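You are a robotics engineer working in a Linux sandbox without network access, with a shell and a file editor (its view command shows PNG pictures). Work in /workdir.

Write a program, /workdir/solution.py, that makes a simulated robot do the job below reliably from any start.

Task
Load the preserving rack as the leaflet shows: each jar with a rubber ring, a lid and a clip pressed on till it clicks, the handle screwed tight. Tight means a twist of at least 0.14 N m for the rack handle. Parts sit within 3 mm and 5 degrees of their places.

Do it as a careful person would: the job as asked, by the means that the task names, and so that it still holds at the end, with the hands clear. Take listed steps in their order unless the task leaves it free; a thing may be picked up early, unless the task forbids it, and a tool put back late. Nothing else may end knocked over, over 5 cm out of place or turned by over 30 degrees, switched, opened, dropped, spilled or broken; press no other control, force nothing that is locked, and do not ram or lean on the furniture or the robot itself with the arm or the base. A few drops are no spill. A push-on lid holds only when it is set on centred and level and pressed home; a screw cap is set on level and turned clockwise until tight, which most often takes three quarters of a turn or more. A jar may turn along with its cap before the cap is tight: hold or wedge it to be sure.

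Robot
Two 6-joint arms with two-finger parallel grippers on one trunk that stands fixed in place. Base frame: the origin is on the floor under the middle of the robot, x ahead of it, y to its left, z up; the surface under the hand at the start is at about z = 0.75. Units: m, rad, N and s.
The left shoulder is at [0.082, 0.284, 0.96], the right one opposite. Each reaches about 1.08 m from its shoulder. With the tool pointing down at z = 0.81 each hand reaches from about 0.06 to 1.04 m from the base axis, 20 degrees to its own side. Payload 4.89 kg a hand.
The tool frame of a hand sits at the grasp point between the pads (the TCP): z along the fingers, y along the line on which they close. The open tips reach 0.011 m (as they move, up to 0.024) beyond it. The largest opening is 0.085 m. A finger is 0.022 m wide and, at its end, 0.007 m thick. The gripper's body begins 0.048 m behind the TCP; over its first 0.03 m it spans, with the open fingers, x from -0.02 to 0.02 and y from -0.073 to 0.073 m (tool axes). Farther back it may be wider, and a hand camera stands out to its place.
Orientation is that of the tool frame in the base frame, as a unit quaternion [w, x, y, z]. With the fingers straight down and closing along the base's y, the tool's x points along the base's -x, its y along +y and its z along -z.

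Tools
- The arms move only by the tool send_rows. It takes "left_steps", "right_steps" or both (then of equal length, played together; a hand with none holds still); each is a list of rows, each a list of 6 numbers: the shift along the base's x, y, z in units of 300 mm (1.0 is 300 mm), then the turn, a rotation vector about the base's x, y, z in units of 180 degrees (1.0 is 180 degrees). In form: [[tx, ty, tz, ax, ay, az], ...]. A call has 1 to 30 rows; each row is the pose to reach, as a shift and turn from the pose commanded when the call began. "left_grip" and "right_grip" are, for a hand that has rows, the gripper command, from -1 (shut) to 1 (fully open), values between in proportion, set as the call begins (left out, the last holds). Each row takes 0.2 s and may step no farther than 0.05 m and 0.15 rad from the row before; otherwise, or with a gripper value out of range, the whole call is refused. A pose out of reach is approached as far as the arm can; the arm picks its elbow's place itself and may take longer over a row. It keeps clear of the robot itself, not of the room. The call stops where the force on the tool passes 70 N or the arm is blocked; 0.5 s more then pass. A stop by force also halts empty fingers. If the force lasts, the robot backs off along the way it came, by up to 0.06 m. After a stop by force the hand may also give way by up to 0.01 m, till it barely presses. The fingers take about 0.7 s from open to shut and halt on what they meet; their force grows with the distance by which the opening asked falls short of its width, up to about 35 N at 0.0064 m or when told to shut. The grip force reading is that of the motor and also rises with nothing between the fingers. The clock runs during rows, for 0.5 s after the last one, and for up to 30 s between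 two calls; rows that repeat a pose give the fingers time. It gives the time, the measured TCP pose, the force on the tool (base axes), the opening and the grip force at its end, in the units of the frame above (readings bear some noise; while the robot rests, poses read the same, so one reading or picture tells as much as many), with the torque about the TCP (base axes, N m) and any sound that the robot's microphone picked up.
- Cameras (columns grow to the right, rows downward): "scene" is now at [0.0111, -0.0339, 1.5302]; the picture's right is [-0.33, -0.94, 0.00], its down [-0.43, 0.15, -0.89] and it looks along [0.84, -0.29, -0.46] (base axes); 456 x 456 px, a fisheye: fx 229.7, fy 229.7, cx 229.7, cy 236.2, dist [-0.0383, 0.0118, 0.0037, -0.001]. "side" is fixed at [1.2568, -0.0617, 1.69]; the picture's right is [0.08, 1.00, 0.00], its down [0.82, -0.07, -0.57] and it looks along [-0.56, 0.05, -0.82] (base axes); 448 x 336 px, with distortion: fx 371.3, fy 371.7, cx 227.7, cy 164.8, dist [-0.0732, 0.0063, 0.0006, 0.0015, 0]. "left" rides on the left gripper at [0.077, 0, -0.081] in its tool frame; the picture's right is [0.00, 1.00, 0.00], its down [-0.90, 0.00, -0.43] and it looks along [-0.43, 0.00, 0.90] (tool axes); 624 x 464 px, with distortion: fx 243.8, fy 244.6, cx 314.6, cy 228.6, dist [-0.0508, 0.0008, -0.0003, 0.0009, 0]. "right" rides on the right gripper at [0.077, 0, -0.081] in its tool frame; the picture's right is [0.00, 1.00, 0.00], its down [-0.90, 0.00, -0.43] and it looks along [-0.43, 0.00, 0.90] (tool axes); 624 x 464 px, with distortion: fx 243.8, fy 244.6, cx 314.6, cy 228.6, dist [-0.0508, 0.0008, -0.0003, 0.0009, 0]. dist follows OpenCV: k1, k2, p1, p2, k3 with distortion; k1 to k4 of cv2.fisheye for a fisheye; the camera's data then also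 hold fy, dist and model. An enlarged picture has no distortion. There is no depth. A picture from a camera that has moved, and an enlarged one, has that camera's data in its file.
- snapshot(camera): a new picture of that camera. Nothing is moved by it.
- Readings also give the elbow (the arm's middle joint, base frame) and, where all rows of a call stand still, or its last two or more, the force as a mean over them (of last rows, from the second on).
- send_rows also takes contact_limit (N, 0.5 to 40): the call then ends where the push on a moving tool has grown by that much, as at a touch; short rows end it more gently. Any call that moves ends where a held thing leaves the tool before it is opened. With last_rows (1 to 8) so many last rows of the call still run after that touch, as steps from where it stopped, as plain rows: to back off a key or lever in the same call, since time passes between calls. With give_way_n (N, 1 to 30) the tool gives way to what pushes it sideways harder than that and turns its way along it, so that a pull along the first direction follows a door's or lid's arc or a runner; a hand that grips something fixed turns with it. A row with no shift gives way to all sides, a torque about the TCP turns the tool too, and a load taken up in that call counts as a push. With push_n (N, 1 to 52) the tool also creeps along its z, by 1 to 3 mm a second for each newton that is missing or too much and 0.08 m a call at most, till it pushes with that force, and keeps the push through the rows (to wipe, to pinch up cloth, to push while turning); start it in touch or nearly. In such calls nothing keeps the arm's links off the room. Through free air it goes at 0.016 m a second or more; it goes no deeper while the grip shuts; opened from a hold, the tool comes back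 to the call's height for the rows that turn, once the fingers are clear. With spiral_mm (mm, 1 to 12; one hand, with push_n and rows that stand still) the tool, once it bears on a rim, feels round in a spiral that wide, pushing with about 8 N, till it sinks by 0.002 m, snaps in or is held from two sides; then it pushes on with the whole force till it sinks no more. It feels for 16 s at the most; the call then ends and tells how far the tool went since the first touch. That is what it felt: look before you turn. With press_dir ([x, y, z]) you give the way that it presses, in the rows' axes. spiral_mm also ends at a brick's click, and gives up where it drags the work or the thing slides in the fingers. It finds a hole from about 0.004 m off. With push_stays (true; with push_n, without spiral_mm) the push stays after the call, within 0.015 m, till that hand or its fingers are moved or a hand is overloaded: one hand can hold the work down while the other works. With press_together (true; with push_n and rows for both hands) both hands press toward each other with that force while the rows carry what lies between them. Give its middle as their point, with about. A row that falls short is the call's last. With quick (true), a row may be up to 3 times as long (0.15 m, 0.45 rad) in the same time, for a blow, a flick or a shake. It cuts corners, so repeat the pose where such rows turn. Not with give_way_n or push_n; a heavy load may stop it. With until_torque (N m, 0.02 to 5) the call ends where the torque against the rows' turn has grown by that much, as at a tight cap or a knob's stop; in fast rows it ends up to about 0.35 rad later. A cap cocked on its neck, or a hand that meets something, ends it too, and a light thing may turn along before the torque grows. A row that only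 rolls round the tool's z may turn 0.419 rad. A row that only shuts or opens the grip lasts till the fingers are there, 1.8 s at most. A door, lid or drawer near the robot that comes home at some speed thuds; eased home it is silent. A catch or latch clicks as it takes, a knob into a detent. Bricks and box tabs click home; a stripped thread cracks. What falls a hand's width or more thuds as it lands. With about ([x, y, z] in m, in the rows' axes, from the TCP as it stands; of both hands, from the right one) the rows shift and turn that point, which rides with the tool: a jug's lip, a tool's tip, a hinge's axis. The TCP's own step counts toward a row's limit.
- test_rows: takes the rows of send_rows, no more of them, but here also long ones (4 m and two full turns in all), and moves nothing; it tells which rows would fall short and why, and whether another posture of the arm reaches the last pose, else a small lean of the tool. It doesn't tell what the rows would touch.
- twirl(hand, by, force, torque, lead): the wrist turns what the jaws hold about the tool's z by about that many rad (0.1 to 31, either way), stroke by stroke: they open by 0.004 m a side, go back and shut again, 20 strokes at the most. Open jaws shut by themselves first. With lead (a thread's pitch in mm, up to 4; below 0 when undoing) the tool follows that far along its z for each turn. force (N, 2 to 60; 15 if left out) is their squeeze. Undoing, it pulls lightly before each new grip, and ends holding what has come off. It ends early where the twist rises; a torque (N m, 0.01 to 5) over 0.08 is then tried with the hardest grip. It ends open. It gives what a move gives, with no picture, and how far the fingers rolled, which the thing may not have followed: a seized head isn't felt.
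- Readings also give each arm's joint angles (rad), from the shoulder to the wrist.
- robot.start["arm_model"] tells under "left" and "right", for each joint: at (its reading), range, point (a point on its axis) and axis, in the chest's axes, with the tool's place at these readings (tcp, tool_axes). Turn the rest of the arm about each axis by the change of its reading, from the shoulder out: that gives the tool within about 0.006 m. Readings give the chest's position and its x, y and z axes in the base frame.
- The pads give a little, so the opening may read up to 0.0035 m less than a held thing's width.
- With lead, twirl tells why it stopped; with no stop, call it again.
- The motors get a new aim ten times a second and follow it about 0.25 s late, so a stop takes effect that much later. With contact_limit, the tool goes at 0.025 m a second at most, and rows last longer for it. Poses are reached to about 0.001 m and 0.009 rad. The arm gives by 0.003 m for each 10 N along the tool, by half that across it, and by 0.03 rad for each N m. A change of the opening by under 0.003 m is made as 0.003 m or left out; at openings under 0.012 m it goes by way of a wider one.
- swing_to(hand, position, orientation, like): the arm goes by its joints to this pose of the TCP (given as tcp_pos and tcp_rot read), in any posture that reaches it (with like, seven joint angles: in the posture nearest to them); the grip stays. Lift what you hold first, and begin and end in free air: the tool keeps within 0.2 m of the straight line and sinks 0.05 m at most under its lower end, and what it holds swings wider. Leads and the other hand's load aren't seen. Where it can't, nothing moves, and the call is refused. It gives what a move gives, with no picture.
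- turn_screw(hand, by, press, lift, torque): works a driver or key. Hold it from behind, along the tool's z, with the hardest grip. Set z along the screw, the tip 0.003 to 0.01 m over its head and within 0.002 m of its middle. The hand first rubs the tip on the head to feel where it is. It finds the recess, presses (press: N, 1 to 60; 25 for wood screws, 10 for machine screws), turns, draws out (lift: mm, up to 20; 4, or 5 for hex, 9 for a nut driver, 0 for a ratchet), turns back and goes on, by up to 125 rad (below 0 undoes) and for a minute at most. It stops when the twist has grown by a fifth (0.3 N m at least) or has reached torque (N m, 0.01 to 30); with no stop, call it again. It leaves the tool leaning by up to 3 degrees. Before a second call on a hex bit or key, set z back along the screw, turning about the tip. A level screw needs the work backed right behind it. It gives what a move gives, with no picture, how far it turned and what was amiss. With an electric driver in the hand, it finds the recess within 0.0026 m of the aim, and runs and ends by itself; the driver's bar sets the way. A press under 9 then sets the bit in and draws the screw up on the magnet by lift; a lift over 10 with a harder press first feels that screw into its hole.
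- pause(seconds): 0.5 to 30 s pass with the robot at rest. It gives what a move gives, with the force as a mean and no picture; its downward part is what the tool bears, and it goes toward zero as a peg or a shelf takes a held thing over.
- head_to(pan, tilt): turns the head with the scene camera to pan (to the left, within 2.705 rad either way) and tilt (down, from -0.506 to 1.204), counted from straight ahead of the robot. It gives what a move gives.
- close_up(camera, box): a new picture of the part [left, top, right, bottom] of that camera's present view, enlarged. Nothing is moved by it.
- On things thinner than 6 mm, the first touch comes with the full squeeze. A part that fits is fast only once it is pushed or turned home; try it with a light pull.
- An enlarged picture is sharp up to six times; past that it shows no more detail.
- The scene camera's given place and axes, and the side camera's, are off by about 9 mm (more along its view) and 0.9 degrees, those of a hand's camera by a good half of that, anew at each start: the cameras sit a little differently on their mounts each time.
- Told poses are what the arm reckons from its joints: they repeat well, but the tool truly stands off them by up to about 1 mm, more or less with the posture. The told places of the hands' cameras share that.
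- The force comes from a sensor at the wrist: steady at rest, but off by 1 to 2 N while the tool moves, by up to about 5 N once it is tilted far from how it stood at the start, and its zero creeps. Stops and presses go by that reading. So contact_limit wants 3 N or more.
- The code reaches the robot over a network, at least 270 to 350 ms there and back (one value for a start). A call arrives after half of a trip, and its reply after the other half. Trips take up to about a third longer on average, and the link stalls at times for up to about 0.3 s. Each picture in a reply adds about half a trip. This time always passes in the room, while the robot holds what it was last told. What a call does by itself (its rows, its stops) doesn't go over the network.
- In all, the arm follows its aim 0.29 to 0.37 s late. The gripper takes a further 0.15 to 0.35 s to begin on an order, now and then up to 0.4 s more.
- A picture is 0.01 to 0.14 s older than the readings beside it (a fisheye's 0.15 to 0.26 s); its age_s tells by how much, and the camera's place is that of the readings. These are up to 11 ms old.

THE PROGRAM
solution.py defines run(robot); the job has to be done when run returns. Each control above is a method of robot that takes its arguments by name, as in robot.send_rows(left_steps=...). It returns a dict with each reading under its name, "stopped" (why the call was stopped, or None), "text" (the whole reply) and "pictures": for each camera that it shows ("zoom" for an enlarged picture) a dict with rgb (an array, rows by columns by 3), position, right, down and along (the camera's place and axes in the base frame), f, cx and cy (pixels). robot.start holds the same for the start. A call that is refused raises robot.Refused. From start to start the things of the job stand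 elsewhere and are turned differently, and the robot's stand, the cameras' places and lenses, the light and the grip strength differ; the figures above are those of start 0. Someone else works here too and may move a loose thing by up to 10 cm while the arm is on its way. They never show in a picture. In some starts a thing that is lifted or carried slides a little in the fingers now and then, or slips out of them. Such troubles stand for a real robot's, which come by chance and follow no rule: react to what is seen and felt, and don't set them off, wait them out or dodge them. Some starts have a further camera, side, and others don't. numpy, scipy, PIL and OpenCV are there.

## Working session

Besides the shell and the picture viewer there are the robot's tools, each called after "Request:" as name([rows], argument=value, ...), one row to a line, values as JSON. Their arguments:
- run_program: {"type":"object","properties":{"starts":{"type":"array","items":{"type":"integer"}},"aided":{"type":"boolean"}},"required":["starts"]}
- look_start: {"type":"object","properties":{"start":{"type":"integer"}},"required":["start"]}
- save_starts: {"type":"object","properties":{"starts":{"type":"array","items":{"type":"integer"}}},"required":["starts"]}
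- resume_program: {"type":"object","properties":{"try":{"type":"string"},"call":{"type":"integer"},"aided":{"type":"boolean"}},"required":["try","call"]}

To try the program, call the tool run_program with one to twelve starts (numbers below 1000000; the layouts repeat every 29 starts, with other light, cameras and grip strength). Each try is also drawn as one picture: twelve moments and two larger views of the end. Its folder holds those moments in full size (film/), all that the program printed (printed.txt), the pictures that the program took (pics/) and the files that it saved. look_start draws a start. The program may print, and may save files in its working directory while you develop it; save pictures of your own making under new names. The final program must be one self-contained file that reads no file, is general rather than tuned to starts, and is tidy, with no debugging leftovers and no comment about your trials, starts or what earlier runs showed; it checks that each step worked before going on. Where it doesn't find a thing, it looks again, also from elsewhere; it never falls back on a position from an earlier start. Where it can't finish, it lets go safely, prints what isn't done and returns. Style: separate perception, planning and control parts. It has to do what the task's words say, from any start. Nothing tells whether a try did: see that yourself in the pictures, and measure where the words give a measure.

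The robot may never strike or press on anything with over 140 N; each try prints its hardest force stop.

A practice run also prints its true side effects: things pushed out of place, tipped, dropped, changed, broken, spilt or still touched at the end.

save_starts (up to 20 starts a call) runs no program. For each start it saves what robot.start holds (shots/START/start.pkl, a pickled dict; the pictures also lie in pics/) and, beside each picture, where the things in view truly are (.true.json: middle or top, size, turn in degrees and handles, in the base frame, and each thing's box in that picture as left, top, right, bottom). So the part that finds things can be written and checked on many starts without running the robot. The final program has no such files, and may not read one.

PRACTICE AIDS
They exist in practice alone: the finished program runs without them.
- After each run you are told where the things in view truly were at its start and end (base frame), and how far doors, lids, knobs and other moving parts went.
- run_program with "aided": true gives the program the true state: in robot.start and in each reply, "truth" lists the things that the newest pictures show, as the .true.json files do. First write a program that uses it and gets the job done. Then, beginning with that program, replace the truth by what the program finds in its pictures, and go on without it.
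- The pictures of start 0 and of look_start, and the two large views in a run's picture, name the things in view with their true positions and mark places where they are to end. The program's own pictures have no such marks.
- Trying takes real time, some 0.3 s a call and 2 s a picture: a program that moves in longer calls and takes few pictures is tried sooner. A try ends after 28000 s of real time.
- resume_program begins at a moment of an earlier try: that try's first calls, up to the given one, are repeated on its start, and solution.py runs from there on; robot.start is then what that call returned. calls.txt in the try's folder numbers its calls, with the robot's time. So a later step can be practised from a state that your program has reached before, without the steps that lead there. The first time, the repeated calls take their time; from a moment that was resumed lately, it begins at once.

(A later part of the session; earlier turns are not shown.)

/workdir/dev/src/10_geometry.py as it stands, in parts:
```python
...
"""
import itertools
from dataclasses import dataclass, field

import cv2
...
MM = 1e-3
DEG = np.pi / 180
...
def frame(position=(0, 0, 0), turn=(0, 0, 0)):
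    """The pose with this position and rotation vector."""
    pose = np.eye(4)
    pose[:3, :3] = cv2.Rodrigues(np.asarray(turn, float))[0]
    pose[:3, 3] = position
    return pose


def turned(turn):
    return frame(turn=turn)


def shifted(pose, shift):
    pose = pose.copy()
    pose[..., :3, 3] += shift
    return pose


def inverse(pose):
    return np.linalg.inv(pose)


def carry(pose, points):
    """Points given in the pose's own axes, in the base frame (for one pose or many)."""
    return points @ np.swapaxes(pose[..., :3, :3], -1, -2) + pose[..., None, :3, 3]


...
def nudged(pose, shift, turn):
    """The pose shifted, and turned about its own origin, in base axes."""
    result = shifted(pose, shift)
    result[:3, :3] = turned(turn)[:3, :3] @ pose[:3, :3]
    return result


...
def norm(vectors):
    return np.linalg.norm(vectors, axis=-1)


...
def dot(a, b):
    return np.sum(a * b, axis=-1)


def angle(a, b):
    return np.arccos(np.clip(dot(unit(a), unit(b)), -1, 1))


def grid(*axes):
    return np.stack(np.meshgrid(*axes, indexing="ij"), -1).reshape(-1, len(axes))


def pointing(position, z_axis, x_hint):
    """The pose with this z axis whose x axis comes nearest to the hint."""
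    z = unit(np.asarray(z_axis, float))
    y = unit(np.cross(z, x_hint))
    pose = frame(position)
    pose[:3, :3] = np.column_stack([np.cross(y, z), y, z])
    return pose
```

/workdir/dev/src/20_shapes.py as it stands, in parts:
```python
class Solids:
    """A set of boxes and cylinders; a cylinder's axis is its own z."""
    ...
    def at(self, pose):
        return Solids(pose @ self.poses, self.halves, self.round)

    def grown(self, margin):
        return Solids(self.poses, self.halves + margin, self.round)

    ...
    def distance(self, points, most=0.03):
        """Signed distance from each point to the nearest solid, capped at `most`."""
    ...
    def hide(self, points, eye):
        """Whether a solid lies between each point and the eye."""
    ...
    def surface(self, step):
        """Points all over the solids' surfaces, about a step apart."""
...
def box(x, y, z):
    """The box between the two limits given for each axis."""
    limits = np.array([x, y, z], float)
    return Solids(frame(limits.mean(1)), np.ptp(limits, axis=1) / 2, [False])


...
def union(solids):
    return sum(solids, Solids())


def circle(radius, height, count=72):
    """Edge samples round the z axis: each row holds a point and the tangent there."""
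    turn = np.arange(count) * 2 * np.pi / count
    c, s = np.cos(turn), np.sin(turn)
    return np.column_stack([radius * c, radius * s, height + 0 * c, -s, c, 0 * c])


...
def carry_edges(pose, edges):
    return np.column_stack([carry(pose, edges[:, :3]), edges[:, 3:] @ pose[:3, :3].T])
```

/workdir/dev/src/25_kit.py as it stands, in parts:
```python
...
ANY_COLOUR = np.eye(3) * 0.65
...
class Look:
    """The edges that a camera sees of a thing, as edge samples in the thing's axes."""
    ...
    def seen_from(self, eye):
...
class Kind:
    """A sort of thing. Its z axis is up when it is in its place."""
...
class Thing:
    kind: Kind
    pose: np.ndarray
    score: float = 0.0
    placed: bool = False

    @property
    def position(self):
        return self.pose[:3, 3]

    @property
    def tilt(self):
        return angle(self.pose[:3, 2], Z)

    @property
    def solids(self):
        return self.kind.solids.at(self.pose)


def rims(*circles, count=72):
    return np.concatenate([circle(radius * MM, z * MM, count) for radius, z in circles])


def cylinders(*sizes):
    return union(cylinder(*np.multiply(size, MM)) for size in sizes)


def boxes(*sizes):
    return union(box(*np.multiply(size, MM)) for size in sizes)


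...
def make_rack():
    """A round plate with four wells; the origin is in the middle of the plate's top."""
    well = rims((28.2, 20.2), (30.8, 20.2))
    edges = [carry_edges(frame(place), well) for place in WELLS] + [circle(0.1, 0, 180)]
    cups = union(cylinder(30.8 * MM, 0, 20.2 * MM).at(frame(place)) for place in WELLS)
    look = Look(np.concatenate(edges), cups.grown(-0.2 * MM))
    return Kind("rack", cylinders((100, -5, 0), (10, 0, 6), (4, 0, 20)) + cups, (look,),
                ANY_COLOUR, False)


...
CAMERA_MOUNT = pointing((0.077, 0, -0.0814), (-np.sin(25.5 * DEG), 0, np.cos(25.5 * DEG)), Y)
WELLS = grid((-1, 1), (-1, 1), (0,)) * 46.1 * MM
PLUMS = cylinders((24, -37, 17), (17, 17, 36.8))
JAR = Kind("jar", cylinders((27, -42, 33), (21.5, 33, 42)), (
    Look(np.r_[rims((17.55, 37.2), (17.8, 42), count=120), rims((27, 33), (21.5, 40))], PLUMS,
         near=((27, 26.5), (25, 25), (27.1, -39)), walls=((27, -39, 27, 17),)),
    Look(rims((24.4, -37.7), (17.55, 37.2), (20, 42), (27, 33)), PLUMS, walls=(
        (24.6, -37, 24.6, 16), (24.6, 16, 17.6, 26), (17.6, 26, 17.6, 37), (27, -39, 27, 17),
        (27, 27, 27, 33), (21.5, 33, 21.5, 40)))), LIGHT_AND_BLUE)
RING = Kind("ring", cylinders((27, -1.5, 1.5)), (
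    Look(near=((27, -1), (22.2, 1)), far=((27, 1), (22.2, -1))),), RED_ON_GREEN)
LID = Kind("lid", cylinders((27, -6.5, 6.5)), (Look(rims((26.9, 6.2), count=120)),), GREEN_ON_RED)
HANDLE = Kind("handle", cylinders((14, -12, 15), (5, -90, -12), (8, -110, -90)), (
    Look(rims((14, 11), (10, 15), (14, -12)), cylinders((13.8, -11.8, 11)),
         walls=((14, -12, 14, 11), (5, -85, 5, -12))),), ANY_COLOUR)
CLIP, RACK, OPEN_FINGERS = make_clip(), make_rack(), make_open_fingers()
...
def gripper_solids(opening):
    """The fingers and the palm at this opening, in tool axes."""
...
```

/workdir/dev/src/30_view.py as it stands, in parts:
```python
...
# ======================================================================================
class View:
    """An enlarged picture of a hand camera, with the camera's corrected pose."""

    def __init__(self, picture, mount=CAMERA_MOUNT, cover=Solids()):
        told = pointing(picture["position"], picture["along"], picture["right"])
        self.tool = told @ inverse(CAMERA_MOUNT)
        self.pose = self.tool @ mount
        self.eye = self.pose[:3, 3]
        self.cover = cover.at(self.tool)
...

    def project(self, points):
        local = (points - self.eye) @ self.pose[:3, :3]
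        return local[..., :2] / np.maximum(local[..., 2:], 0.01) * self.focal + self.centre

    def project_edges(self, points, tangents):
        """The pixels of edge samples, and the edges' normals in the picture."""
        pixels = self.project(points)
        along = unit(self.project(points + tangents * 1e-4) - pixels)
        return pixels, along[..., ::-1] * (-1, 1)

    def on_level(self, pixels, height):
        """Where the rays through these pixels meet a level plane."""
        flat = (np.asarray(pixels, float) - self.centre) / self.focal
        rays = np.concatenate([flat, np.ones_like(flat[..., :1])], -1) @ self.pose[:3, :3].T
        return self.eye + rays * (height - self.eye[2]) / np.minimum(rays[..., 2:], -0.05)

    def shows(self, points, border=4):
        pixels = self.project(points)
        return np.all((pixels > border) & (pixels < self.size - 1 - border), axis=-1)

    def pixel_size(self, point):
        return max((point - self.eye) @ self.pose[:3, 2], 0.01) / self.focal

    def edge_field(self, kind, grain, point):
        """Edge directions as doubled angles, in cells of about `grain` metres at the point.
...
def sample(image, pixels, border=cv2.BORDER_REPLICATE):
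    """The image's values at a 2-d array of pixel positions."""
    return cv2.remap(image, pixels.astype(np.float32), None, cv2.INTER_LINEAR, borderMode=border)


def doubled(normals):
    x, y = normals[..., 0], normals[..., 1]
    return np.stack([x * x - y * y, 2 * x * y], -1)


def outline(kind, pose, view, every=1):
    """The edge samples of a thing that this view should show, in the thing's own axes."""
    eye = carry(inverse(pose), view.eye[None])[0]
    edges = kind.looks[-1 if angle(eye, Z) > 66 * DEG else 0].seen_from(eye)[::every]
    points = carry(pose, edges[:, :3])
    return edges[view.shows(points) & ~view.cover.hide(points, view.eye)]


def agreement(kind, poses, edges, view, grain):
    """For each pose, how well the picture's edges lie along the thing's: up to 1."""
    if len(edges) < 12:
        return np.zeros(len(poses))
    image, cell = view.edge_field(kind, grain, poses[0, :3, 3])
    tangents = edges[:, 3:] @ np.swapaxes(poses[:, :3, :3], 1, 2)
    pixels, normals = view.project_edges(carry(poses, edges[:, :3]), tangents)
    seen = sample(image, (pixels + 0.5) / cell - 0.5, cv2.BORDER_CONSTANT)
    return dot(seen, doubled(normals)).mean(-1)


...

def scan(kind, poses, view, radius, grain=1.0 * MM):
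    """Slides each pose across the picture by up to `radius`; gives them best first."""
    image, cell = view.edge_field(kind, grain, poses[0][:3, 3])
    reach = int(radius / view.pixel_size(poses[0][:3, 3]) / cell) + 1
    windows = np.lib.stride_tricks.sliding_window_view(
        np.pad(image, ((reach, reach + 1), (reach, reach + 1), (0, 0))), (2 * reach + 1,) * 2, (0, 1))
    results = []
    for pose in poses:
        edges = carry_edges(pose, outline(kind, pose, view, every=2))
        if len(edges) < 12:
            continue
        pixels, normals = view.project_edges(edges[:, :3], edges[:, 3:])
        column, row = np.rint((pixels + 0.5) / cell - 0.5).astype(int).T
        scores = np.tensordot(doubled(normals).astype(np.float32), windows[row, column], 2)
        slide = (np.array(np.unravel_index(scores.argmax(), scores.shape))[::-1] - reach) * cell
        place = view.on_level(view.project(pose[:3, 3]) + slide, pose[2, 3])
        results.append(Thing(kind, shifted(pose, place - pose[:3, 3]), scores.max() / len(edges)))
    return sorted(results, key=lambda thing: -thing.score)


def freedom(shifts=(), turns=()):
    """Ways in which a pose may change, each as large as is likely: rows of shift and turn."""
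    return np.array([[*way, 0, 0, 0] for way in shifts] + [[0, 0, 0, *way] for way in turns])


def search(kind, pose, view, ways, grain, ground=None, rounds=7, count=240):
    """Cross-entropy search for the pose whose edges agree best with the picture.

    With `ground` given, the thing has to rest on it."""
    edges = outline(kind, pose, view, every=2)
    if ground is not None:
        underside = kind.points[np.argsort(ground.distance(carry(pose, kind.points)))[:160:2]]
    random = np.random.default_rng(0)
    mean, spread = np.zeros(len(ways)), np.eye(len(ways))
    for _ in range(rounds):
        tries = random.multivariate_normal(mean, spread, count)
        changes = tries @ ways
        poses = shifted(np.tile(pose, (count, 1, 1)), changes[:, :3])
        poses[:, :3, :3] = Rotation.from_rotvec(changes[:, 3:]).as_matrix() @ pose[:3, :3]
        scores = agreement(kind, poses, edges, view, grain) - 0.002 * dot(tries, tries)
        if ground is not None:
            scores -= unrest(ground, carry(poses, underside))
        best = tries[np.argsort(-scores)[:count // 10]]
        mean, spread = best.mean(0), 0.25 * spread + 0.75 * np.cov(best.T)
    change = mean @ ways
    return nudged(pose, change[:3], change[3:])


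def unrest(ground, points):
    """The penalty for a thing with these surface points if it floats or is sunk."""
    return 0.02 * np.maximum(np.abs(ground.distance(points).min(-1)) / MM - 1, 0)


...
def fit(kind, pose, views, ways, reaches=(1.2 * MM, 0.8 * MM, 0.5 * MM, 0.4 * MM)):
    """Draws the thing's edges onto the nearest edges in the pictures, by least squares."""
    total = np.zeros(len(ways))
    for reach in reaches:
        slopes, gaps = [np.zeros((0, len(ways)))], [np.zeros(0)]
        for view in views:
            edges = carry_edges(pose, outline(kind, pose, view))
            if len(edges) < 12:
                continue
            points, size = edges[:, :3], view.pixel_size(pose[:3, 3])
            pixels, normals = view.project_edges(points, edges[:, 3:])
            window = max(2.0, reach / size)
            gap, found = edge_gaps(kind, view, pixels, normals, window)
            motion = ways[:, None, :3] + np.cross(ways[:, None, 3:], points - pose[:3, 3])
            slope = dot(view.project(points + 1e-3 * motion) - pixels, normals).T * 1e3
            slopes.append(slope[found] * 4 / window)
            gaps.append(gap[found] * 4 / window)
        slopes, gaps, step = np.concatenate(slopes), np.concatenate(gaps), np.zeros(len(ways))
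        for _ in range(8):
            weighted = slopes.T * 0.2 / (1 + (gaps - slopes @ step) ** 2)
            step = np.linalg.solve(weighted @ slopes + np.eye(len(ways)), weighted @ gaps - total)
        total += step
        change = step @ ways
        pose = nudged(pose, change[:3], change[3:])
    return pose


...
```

```bash
cd /workdir/dev/src; python3 - <<'E'
import re
def sub(f,a,b):
    s=open(f).read(); assert s.count(a)==1,(f,a,s.count(a)); open(f,'w').write(s.replace(a,b))
sub('10_geometry.py','''import itertools
from dataclasses import dataclass, field
''','''import copy
import functools
import itertools
from dataclasses import dataclass, field, replace
''')
sub('25_kit.py','''HANDLE = Kind("handle", cylinders((14, -12, 15), (5, -90, -12), (8, -110, -90)), (
    Look(rims((14, 11), (10, 15), (14, -12)), cylinders((13.8, -11.8, 11)),
         walls=((14, -12, 14, 11), (5, -85, 5, -12))),), ANY_COLOUR)''','''HANDLE = Kind("handle", cylinders((14, -12, 15), (5, -100, -12), (8, -119.6, -99.6)), (
    Look(np.r_[rims((14, 11), (10, 15), (14, -12)), rims((8, -99.6), (8, -119.6), count=48)],
         cylinders((13.8, -11.8, 11), (4.9, -99, -12), (7.9, -119.5, -99.7)),
         walls=((14, -12, 14, 11), (5, -99, 5, -12), (8, -119, 8, -100))),), ANY_COLOUR)''')
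sub('25_kit.py','''    edges = [carry_edges(frame(place), well) for place in WELLS] + [circle(0.1, 0, 180)]
''','''    edges = [carry_edges(frame(place), well) for place in WELLS]
    edges += [rims((100, 0), count=180), rims((10.1, 6.3))]
''')
sub('25_kit.py','cylinders((100, -5, 0), (10, 0, 6), (4, 0, 20))','cylinders((100, -5, 0), (10, 0, 6), (3, 0, 20))')
sub('25_kit.py','WELLS = grid((-1, 1), (-1, 1), (0,)) * 46.1 * MM','WELLS = grid((1, -1), (1, -1), (0,)) * 46.1 * MM')
sub('25_kit.py','''    score: float = 0.0
    placed: bool = False
''','''    score: float = 0.0              # how well the picture bore it out, up to 1
''')
sub('30_view.py','''    def project(self, points):''','''    def behind(self, solids):
        """The same view, with these solids hiding what is behind them."""
        view = copy.copy(self)
        view.cover = self.cover + solids
        return view

    def project(self, points):''')
s=open('30_view.py').read()
a=s.index('def outline('); b=s.index('def scan(')
s=s[:a]+'''def facing_edges(kind, pose, view):
    """The edge samples on the camera's side of a thing, in the thing's own axes."""
    eye = carry(inverse(pose), view.eye[None])[0]
    return kind.looks[-1 if angle(eye, Z) > 66 * DEG else 0].seen_from(eye)


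def outline(kind, pose, view, every=1):
    """Those of them that this view should show."""
    edges = facing_edges(kind, pose, view)[::every]
    points = carry(pose, edges[:, :3])
    return edges[view.shows(points) & ~view.cover.hide(points, view.eye)]


def agreement(kind, poses, edges, view, grain):
    """For each pose and sample, how well an edge of the picture lies along it, and its normal."""
    image, cell = view.edge_field(kind, grain, poses[0, :3, 3])
    tangents = edges[:, 3:] @ np.swapaxes(poses[:, :3, :3], 1, 2)
    pixels, normals = view.project_edges(carry(poses, edges[:, :3]), tangents)
    seen = sample(image, (pixels + 0.5) / cell - 0.5, cv2.BORDER_CONSTANT)
    return dot(seen, doubled(normals)), normals


def rate(kind, pose, view, grain=0.3 * MM):
    """How well the picture bears out the thing. It takes edges that run in all directions."""
    edges = outline(kind, pose, view)
    if len(edges) < FEWEST_SAMPLES:
        return 0.0
    (support,), (normals,) = agreement(kind, pose[None], edges, view, grain)
    weights = (normals @ circle(1, 0, 16)[:8, :2].T) ** 2
    weakest = np.min(support @ weights / weights.sum(0))
    shown = len(edges) / len(facing_edges(kind, pose, view))
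    return (support.mean() + 2 * weakest) / 3 * min(1, shown / 0.5)


'''+s[b:]
s=s.replace('len(edges) < 12','len(edges) < FEWEST_SAMPLES')
s=s.replace('''class View:''','''TABLE_TOP = 0.750
FEWEST_SAMPLES = 12


class View:''')
s=s.replace('''    edges = outline(kind, pose, view, every=2)
    if ground is not None:''','''    edges = outline(kind, pose, view, every=2)
    if len(edges) < FEWEST_SAMPLES:
        return pose
    if ground is not None:''')
s=s.replace("scores = agreement(kind, poses, edges, view, grain) - 0.002","scores = agreement(kind, poses, edges, view, grain)[0].mean(-1) - 0.002")
open('30_view.py','w').write(s)
E
cat > 32_locate.py <<'E'


BOARD_THICKNESS = 12 * MM
RACK_THICKNESS = 5 * MM
RAIL_HEIGHT = 7 * MM
STANDS = {RING: boxes(((-42, 42), (-14, 14), (0, 7))), HANDLE: boxes(((-20, 20), (-20, 20), (0, 20)))}
WORKSPACE = np.array([(0.42, -0.66), (1.12, 0.44)])
LEAST_SCORE = {JAR: 0.3, LID: 0.4, RING: 0.45, CLIP: 0.27, HANDLE: 0.3, RACK: 0.5}
LEVEL_WAYS = freedom([X * 2 * MM, Y * 2 * MM], [Z * 5 * DEG])


class Bench:
    """What stays put: the table, the board under the rack, and the leaflet behind the board."""

    def __init__(self, rack):
        self.origin = shifted(rack, -RACK_THICKNESS * Z)
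        self.board_top = self.origin[2, 3]
        self.table_top = self.board_top - BOARD_THICKNESS
        self.sides = np.array([(-0.5, 0.5), (-0.5, 0.5)])   # of the board, along the rack's x and y
        self.stands = Solids()                              # of the rings and the handle

    @property
    def board(self):
        return box(*self.sides, (-0.1, 0)).at(self.origin)

    @property
    def ground(self):
        return box((-1, 3), (-2, 2), (self.table_top - 0.1, self.table_top)) + self.board

    @property
    def backdrop(self):
        """The leaning leaflet and whatever stands farther back."""
        back = self.sides[0, 1]
        foot = self.origin @ frame((back + 0.02, 0, -BOARD_THICKNESS), Y * 25 * DEG)
        return (box((0, 0.1), (-0.22, 0.24), (0, 0.31)).at(foot)
                + box((back + 0.15, 1), (-1, 1), (-0.1, 0.4)).at(self.origin))

    def add_stand(self, thing):
        place = [*thing.position[:2], self.board_top]
        self.stands += STANDS[thing.kind].at(shifted(self.origin, place - self.origin[:3, 3]))

    def inside_board(self, points):
        """How far inside the board's outline each point lies; negative outside."""
        local = carry(inverse(self.origin), points.reshape(-1, 3))[:, :2]
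        depth = np.minimum(local - self.sides[:, 0], self.sides[:, 1] - local).min(-1)
        return depth.reshape(points.shape[:-1])

    def before_leaflet(self, points):
        local = (points - self.origin[:3, 3]) @ self.origin[:3, :3]
        beside = np.abs(local[..., 1]) > 0.24
        return local[..., 0] < self.sides[0, 1] + np.where(beside, 0.08, 0.02)

    def white(self, view):
        """The board's colour in this view, from the palest places near the rack."""
        points = carry(self.origin, grid(np.arange(-0.1, 0.1, 0.01), np.arange(-0.3, 0.3, 0.01), [0]))
        colours = sample(view.log, view.project(points[view.shows(points)])[None])[0]
        return np.median(colours[colours[:, 2] >= np.percentile(colours[:, 2], 70)], axis=0)

    def measure_board(self, view):
        """Takes over those sides of the board at which this view shows white giving way to wood."""
        steps, white = np.arange(0.105, 0.45, MM), self.white(view)
        for axis, sign in itertools.product((0, 1), (-1, 1)):
            abreast = np.arange(-0.3, 0.3, 0.004) if axis == 0 else np.arange(-0.15, 0.1, 0.004)
            points = abreast[:, None, None] * np.eye(3)[1 - axis] + sign * np.outer(steps, np.eye(3)[axis])
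            points = carry(self.origin, points.reshape(-1, 3))
            shown = (view.shows(points) & ~view.cover.hide(points, view.eye)).reshape(-1, len(steps))
            colour = sample(view.log, view.project(points).reshape(-1, len(steps), 2)) - white
            wood = np.sum(shown & (colour[..., 0] - colour[..., 2] > 0.27), axis=0)
            share = np.where(shown.sum(0) > 25, wood / np.maximum(shown.sum(0), 1), np.nan)
            runs = np.lib.stride_tricks.sliding_window_view(share, 24)
            edges = (runs[:, :8].max(1) < 0.62) & (runs[:, 8] >= 0.62) & (runs[:, 11:].min(1) > 0.8)
            if edges.any():
                self.sides[axis, int(sign > 0)] = sign * steps[edges.argmax() + 8]


def level_postures(kind):
    """The ways in which a thing stands or lies on a level surface."""
    spins = [turned(Z * turn) for turn in np.arange(36) * 10 * DEG]
    lying = [spin @ turned(X * 90 * DEG) for spin in spins]
    return {JAR: [np.eye(4)] + lying, CLIP: spins[:18] + lying}.get(kind, [np.eye(4)])


def leaning_postures(kind):
    """The ways in which a thing leans on an edge."""
    if kind is CLIP:
        return [lying @ turned(way * 24 * DEG)
                for lying in level_postures(CLIP)[18:] for way in (X, -X, Z, -Z)]
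    if kind in (LID, RING):
        return [turned(way[:3] * 20 * DEG) for way in circle(1, 0, 8)]
    return []


def set_down(kind, pose, view, pixel, height):
    """The pose slid along the pixel's ray till the thing's lowest point is at that height."""
    under = pose[2, 3] - carry(pose, kind.points)[:, 2].min()
    return shifted(pose, view.on_level(pixel, height + under) - pose[:3, 3])


def free_ways(kind, pose, view, across, deep, turn):
    """All the ways a thing can move, but for a round thing's spin."""
    sight = pointing(0 * Z, pose[:3, 3] - view.eye, view.pose[:3, 0])[:3, :3].T
    axes = pose[:3, :3].T[:2 if kind.round else 3]
    return freedom(sight * [[across], [across], [deep]], axes * turn)


def refine(kind, pose, view, ways):
    """The thing fitted to the picture, moving only in these ways."""
    pose = search(kind, pose, view, ways, 0.7 * MM, rounds=5, count=40 * len(ways))
    pose = fit(kind, pose, [view], ways)
    return Thing(kind, pose, rate(kind, pose, view))


def refine_freely(kind, pose, view, ground=None):
    """The thing fitted to the picture in any posture; resting on the ground, if given."""
    for grain, size in ((1.0 * MM, 1), (0.5 * MM, 0.5)):
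        ways = free_ways(kind, pose, view, 1.5 * MM, 6 * MM, 8 * DEG) * size
        pose = search(kind, pose, view, ways, grain, ground)
    deep = 4 * MM if ground is None else 0.3 * MM
    pose = fit(kind, pose, [view], free_ways(kind, pose, view, 2 * MM, deep, 4 * DEG))
    penalty = 0.06 if ground is None else 0.02 + unrest(ground, carry(pose, kind.points))
    return Thing(kind, pose, rate(kind, pose, view) - penalty)


def best_of(things):
    return max((thing for thing in things if thing), key=lambda thing: thing.score, default=None)


def locate(kind, view, spot, radius, bench):
    """The best match near this spot for a thing on the table, the board or its edge."""
    pixel, least = view.project(spot), 0.15
    inside, span = bench.inside_board(spot), radius + kind.radius
    heights = [bench.board_top] * int(inside > -span) + [bench.table_top] * int(inside < span)
    if kind is RING and inside > 0:
        heights.append(bench.board_top + RAIL_HEIGHT)
    level, results = [], []
    for height in heights:
        guesses = [set_down(kind, pose, view, pixel, height) for pose in level_postures(kind)]
        level += [guess for guess in scan(kind, guesses, view, radius)[:4] if (
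            bench.inside_board(guess.position) > -6 * MM if height > bench.table_top
            else bench.inside_board(carry(guess.pose, kind.points)).max() < 6 * MM)]
    for guess in sorted(level, key=lambda thing: -thing.score)[:3]:
        if guess.score > least:
            ways = LEVEL_WAYS[:2] if kind.round and guess.tilt < DEG else LEVEL_WAYS
            results.append(refine(kind, guess.pose, view, ways))
    if kind is JAR and results and best_of(results).tilt > 45 * DEG:
        both_ways = [nudged(best_of(results).pose, 0 * Z, Z * turn) for turn in (0, np.pi)]
        results += [refine(kind, guess.pose, view, LEVEL_WAYS)
                    for guess in scan(kind, both_ways, view, 0.015)]
    if abs(inside) < span and leaning_postures(kind):
        guesses = [set_down(kind, pose, view, pixel, bench.table_top)
                   for pose in leaning_postures(kind)]
        leaning = [guess for guess in scan(kind, guesses, view, radius)[:12] if guess.score > least
                   and unrest(bench.board, carry(guess.pose, kind.points)) < 0.12]
        results += [refine_freely(kind, guess.pose, view, bench.ground) for guess in leaning[:3]]
    return best_of(results)


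def hint(kind, view, white):
    """A rough map of where in the picture things of this kind may be."""
    red, green, blue = np.moveaxis(view.log - np.float32(white), -1, 0)
    if kind is CLIP:
        corners = cv2.cornerMinEigenVal(green, int(0.008 / view.pixel_size(view.target)) + 2)
        return np.minimum(np.sqrt(np.maximum(corners, 0)) * 25, 1)
    if kind is JAR:
        likely = (green < -0.45) & (blue - green > -0.15) & (blue - red < 0.12) & (green > -2.4)
    elif kind is LID:
        likely = (green - red > 0.07) & (green - blue > 0)
    elif kind is RACK:
        likely = blue - red > 0.4
    else:
        likely = (red - green > 0.5) & (blue - green < -0.15)
    return likely.astype(np.float32)


def has_colour(thing, view, white):
    """Whether the picture has the thing's colour within its outline; steel has none."""
    if thing.kind is CLIP:
        return True
    inner = thing.kind.points * {RING: 0.92, LID: 0.5}.get(thing.kind, 0.4)
    pixels = view.project(carry(thing.pose, inner))
    return sample(hint(thing.kind, view, white), pixels[None]).mean() > 0.3


def candidates(kind, view, white, bench=None):
    """Spots in the open where a thing of this kind may be, the likeliest first."""
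    pixels = grid(np.arange(0, view.size[1], 4), np.arange(0, view.size[0], 4))[:, ::-1] + 1.5
    spots = view.on_level(pixels, TABLE_TOP + {JAR: 0.055, HANDLE: 0.13}.get(kind, 0.017))
    allowed = np.all((spots[:, :2] > WORKSPACE[0]) & (spots[:, :2] < WORKSPACE[1]), axis=1)
    allowed &= ~view.cover.grown(3 * MM).hide(spots + 0.004 * Z, view.eye)
    if bench is not None:
        allowed &= bench.before_leaflet(spots)
    shape = -(-view.size[::-1] // 4)
    likely = cv2.resize(hint(kind, view, white), tuple(shape[::-1]), interpolation=cv2.INTER_AREA)
    blur = (0.04 if kind is RACK else 0.013) / (4 * view.pixel_size(view.target))
    likely = cv2.GaussianBlur(likely * allowed.reshape(shape), (0, 0), blur).ravel()
    found = []
    while likely.max() > 0.08 and len(found) < 20:
        found.append(spots[likely.argmax()])
        likely[norm(spots - found[-1]) < (0.12 if kind is RACK else 0.036)] = 0
    return found


def find_rack(view):
    """The rack, turned so that its x axis points away from the robot, or None."""
    results = []
    for spot in candidates(RACK, view, np.zeros(3))[:2]:
        guesses = [frame((*spot[:2], TABLE_TOP + BOARD_THICKNESS + RACK_THICKNESS), Z * turn)
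                   for turn in np.arange(-42, 45, 6) * DEG]
        results += [refine(RACK, guess.pose, view, LEVEL_WAYS)
                    for guess in scan(RACK, guesses, view, 0.04, 2 * MM)[:1]]
    return best_of(rack for rack in results if rack.score > LEAST_SCORE[RACK])
E
cat > 34_scene.py <<'E'


SEAT_HEIGHT = {JAR: 42 * MM, RING: 76.5 * MM, LID: 84.5 * MM, CLIP: 86.5 * MM, HANDLE: 126.5 * MM}


@dataclass(eq=False)
class Place:
    """Where one part belongs, as the leaflet shows."""
    name: str
    kind: Kind
    offset: np.ndarray              # from the middle of the rack, in its axes
    below: list                     # the places under it, from the bottom up
    thing: Thing = None


class Scene:
    """What is known of the bench and the things on it."""

    def __init__(self):
        self.rack, self.bench, self.things = None, None, []
        self.places = []
        for kind, (number, well) in itertools.product((JAR, RING, LID, CLIP), enumerate(WELLS)):
            self.places.append(Place(f"{kind.name} {number + 1}", kind, well,
                                     self.places[number::len(WELLS)]))
        self.places.append(Place("handle", HANDLE, 0 * Z, []))

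    def loose(self, kind=None):
        placed = [place.thing for place in self.places]
        return [thing for thing in self.things if thing not in placed and kind in (None, thing.kind)]

    def wanted(self, kind):
        """How many things of this kind are still to be put in place."""
        return sum(place.kind is kind and not place.thing for place in self.places)

    def solids(self, without=(), near=None):
        """The solids of the rack and all things, or of those within a hand's width of a point."""
        return union(thing.solids for thing in [self.rack, *self.things] if thing not in without
                     and (near is None or norm(thing.position - near) < thing.kind.radius + 0.1))

    def landmark(self, place):
        """The thing on which a part is centred when it goes to this place."""
        return place.below[2 if place.kind is CLIP else 0].thing if place.below else self.rack

    def seat(self, place):
        """The pose of the part in this place. The clips' bridges run along the rack's y."""
        pose = self.rack.pose @ frame(place.offset + SEAT_HEIGHT[place.kind] * Z, Z * 90 * DEG)
        if place.below:
            mark = self.landmark(place)
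            pose[:3, 3] = mark.position + (SEAT_HEIGHT[place.kind] - SEAT_HEIGHT[mark.kind]) * Z
        return pose


class Camera:
    """The camera of one hand, and what can be found out with it."""

    FINGER_BOXES = (140, 200, 490, 460), (150, 240, 290, 344), (340, 240, 480, 344)
    OVERVIEW_BOX = (110, 0, 510, 300)

    def __init__(self, robot, arm):
        self.robot, self.arm = robot, arm
        lens = robot.start["pictures"][arm.side]
        self.focal, self.bend = lens["f"], lens["dist"][0]
        self.centre = np.array([lens["cx"], lens["cy"]])
        self.size = np.array(lens["rgb"].shape[1::-1])
        self.mount, self.white = CAMERA_MOUNT, np.zeros(3)

    def enlarge(self, limits):
        reply = self.robot.close_up(camera=self.arm.side, box=[int(limit) for limit in limits])
        return reply["pictures"]["zoom"]

    def view(self, limits):
        return View(self.enlarge(limits), self.mount, gripper_solids(self.arm.opening))

    def look(self, point, radius):
        """An enlarged view of what lies within this radius of the point."""
        local = carry(inverse(self.arm.pose @ self.mount), point[None])[0]
        flat = local[:2] / local[2]
        middle = self.centre + self.focal * flat * (1 + self.bend * flat @ flat)
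        half = np.clip(self.focal * radius * norm(local) / local[2] ** 2 / self.size[1], 1 / 12, 0.5)
        middle = np.clip(middle, half * self.size, (1 - half) * self.size)
        return self.view([*(middle - half * self.size), *(middle + half * self.size)])

    def calibrate(self):
        """Learns the camera's true mount from the open fingers; tells whether that worked."""
        mount, score = calibrate([View(self.enlarge(limits)) for limits in self.FINGER_BOXES])
        if score > 0.68:
            self.mount = mount
        return score > 0.68

    def survey(self, scene, zone):
        """Adds to the scene what lies between these two limits of y and isn't known yet."""
        overview, close_ups = self.view(self.OVERVIEW_BOX), []
        scene.rack = scene.rack or find_rack(overview)
        if scene.rack is None:
            return
        bench = scene.bench = scene.bench or Bench(scene.rack.pose)
        bench.measure_board(overview)
        self.white = bench.white(overview)
        untouched = not any(place.thing for place in scene.places)
        for kind in filter(scene.wanted, (JAR, HANDLE, RING, LID, CLIP)):
            known = scene.solids() + (bench.stands if kind is CLIP else Solids())
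            for spot in candidates(kind, overview.behind(known), self.white, bench):
                if not zone[0] < spot[1] < zone[1] or scene.solids().distance(spot) < 4 * MM:
                    continue
                around = spot + circle(0.055, 0, 8)[:, :3]
                view = next((view for view in close_ups if view.shows(around).all()), None)
                if view is None:
                    view = self.look(spot, 0.06)
                    close_ups.append(view)
                thing = locate(kind, view.behind(scene.solids(near=spot)), spot, 0.028, bench)
                if self.is_real(thing, view, scene):
                    scene.things.append(thing)
                    if untouched and kind in STANDS:
                        bench.add_stand(thing)

    def is_real(self, thing, view, scene, former=None):
        return (thing is not None and thing.score > LEAST_SCORE[thing.kind]
                and has_colour(thing, view, self.white)
                and scene.solids([former]).distance(carry(thing.pose, thing.kind.points)).min() > -5 * MM)

    def find_again(self, thing, scene):
        """Measures a loose thing from close by; tells whether it is still about there."""
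        view = self.look(thing.position, min(thing.kind.radius, 0.06) + 0.025)
        view = view.behind(scene.solids([thing], thing.position))
        found = locate(thing.kind, view, thing.position, 0.02, scene.bench)
        if found is None or found.score < LEAST_SCORE[thing.kind] + 0.2:
            found = best_of([found] + [refine_freely(thing.kind, guess.pose, view)
                                       for guess in (thing, found) if guess])
        if not self.is_real(found, view, scene, thing):
            return False
        thing.pose, thing.score = found.pose, found.score
        return True

    def find_held(self, thing):
        """Measures how a thing sits in the fingers; tells whether it was seen there."""
        kind, (x, y, z) = thing.kind, self.arm.pose[:3, :3].T
        middle = carry(thing.pose, kind.points).mean(0)
        view = self.look(middle, min(kind.radius + 0.012, 0.06))
        view = replace_cover(view, gripper_solids(self.arm.opening + 1 * MM))
        slide = freedom([x * 1.5 * MM, y * 0.7 * MM, z * 1.5 * MM], [y * 4 * DEG, x * 2 * DEG, z * 2 * DEG])
        found = refine(kind, thing.pose, view, slide)
        if found.score < LEAST_SCORE[kind] + 0.2:
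            guesses = [nudged(thing.pose, z * depth * MM, y * turn * DEG)
                       for depth in (0, 6) for turn in range(-40, 41, 8)]
            found = best_of([found] + [refine(kind, guess.pose, view, slide)
                                       for guess in scan(kind, guesses, view, 0.012)[:3]])
        if found.score > LEAST_SCORE[kind]:
            thing.pose, thing.score = found.pose, found.score
        return found.score > LEAST_SCORE[kind]

    def find_landmark(self, place, scene):
        """Measures anew the thing on which a part is to be centred."""
        mark = scene.landmark(place)
        if mark is scene.rack:
            view = self.look(carry(mark.pose, place.offset[None] / 2)[0], 0.085)
        else:
            view = self.look(scene.seat(place)[:3, 3], 0.045)
        view = view.behind(scene.solids([mark, scene.rack] + [under.thing for under in place.below]))
        ways = freedom([X * 1.5 * MM, Y * 1.5 * MM, Z * 0.5 * MM], [] if mark.kind.round else [Z * DEG])
        found = refine(mark.kind, mark.pose, view, ways)
        if found.score > LEAST_SCORE[mark.kind]:
            mark.pose = found.pose
        return found.score > LEAST_SCORE[mark.kind]

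    def find_seated(self, place, scene):
        """The part as it lies at this place, or None."""
        seat = scene.seat(place)
        view = self.look(seat[:3, 3], min(place.kind.radius, 0.06) + 0.015)
        ways = freedom([X * 1.5 * MM, Y * 1.5 * MM, Z * 0.7 * MM], [] if place.kind.round else [Z * 3 * DEG])
        found = best_of([refine(place.kind, seat, view, ways)] + [
            refine_freely(place.kind, shifted(seat, Z * rise * MM), view) for rise in (0, 7)])
        return found if found.score > LEAST_SCORE[place.kind] else None
E
sed -i '/view = replace_cover/d' 34_scene.py
sed -i 's/return View(self.enlarge(limits), self.mount, gripper_solids(self.arm.opening))/return View(self.enlarge(limits), self.mount, gripper_solids(self.arm.opening + 1 * MM))/' 34_scene.py
```

```text
(no output)
```

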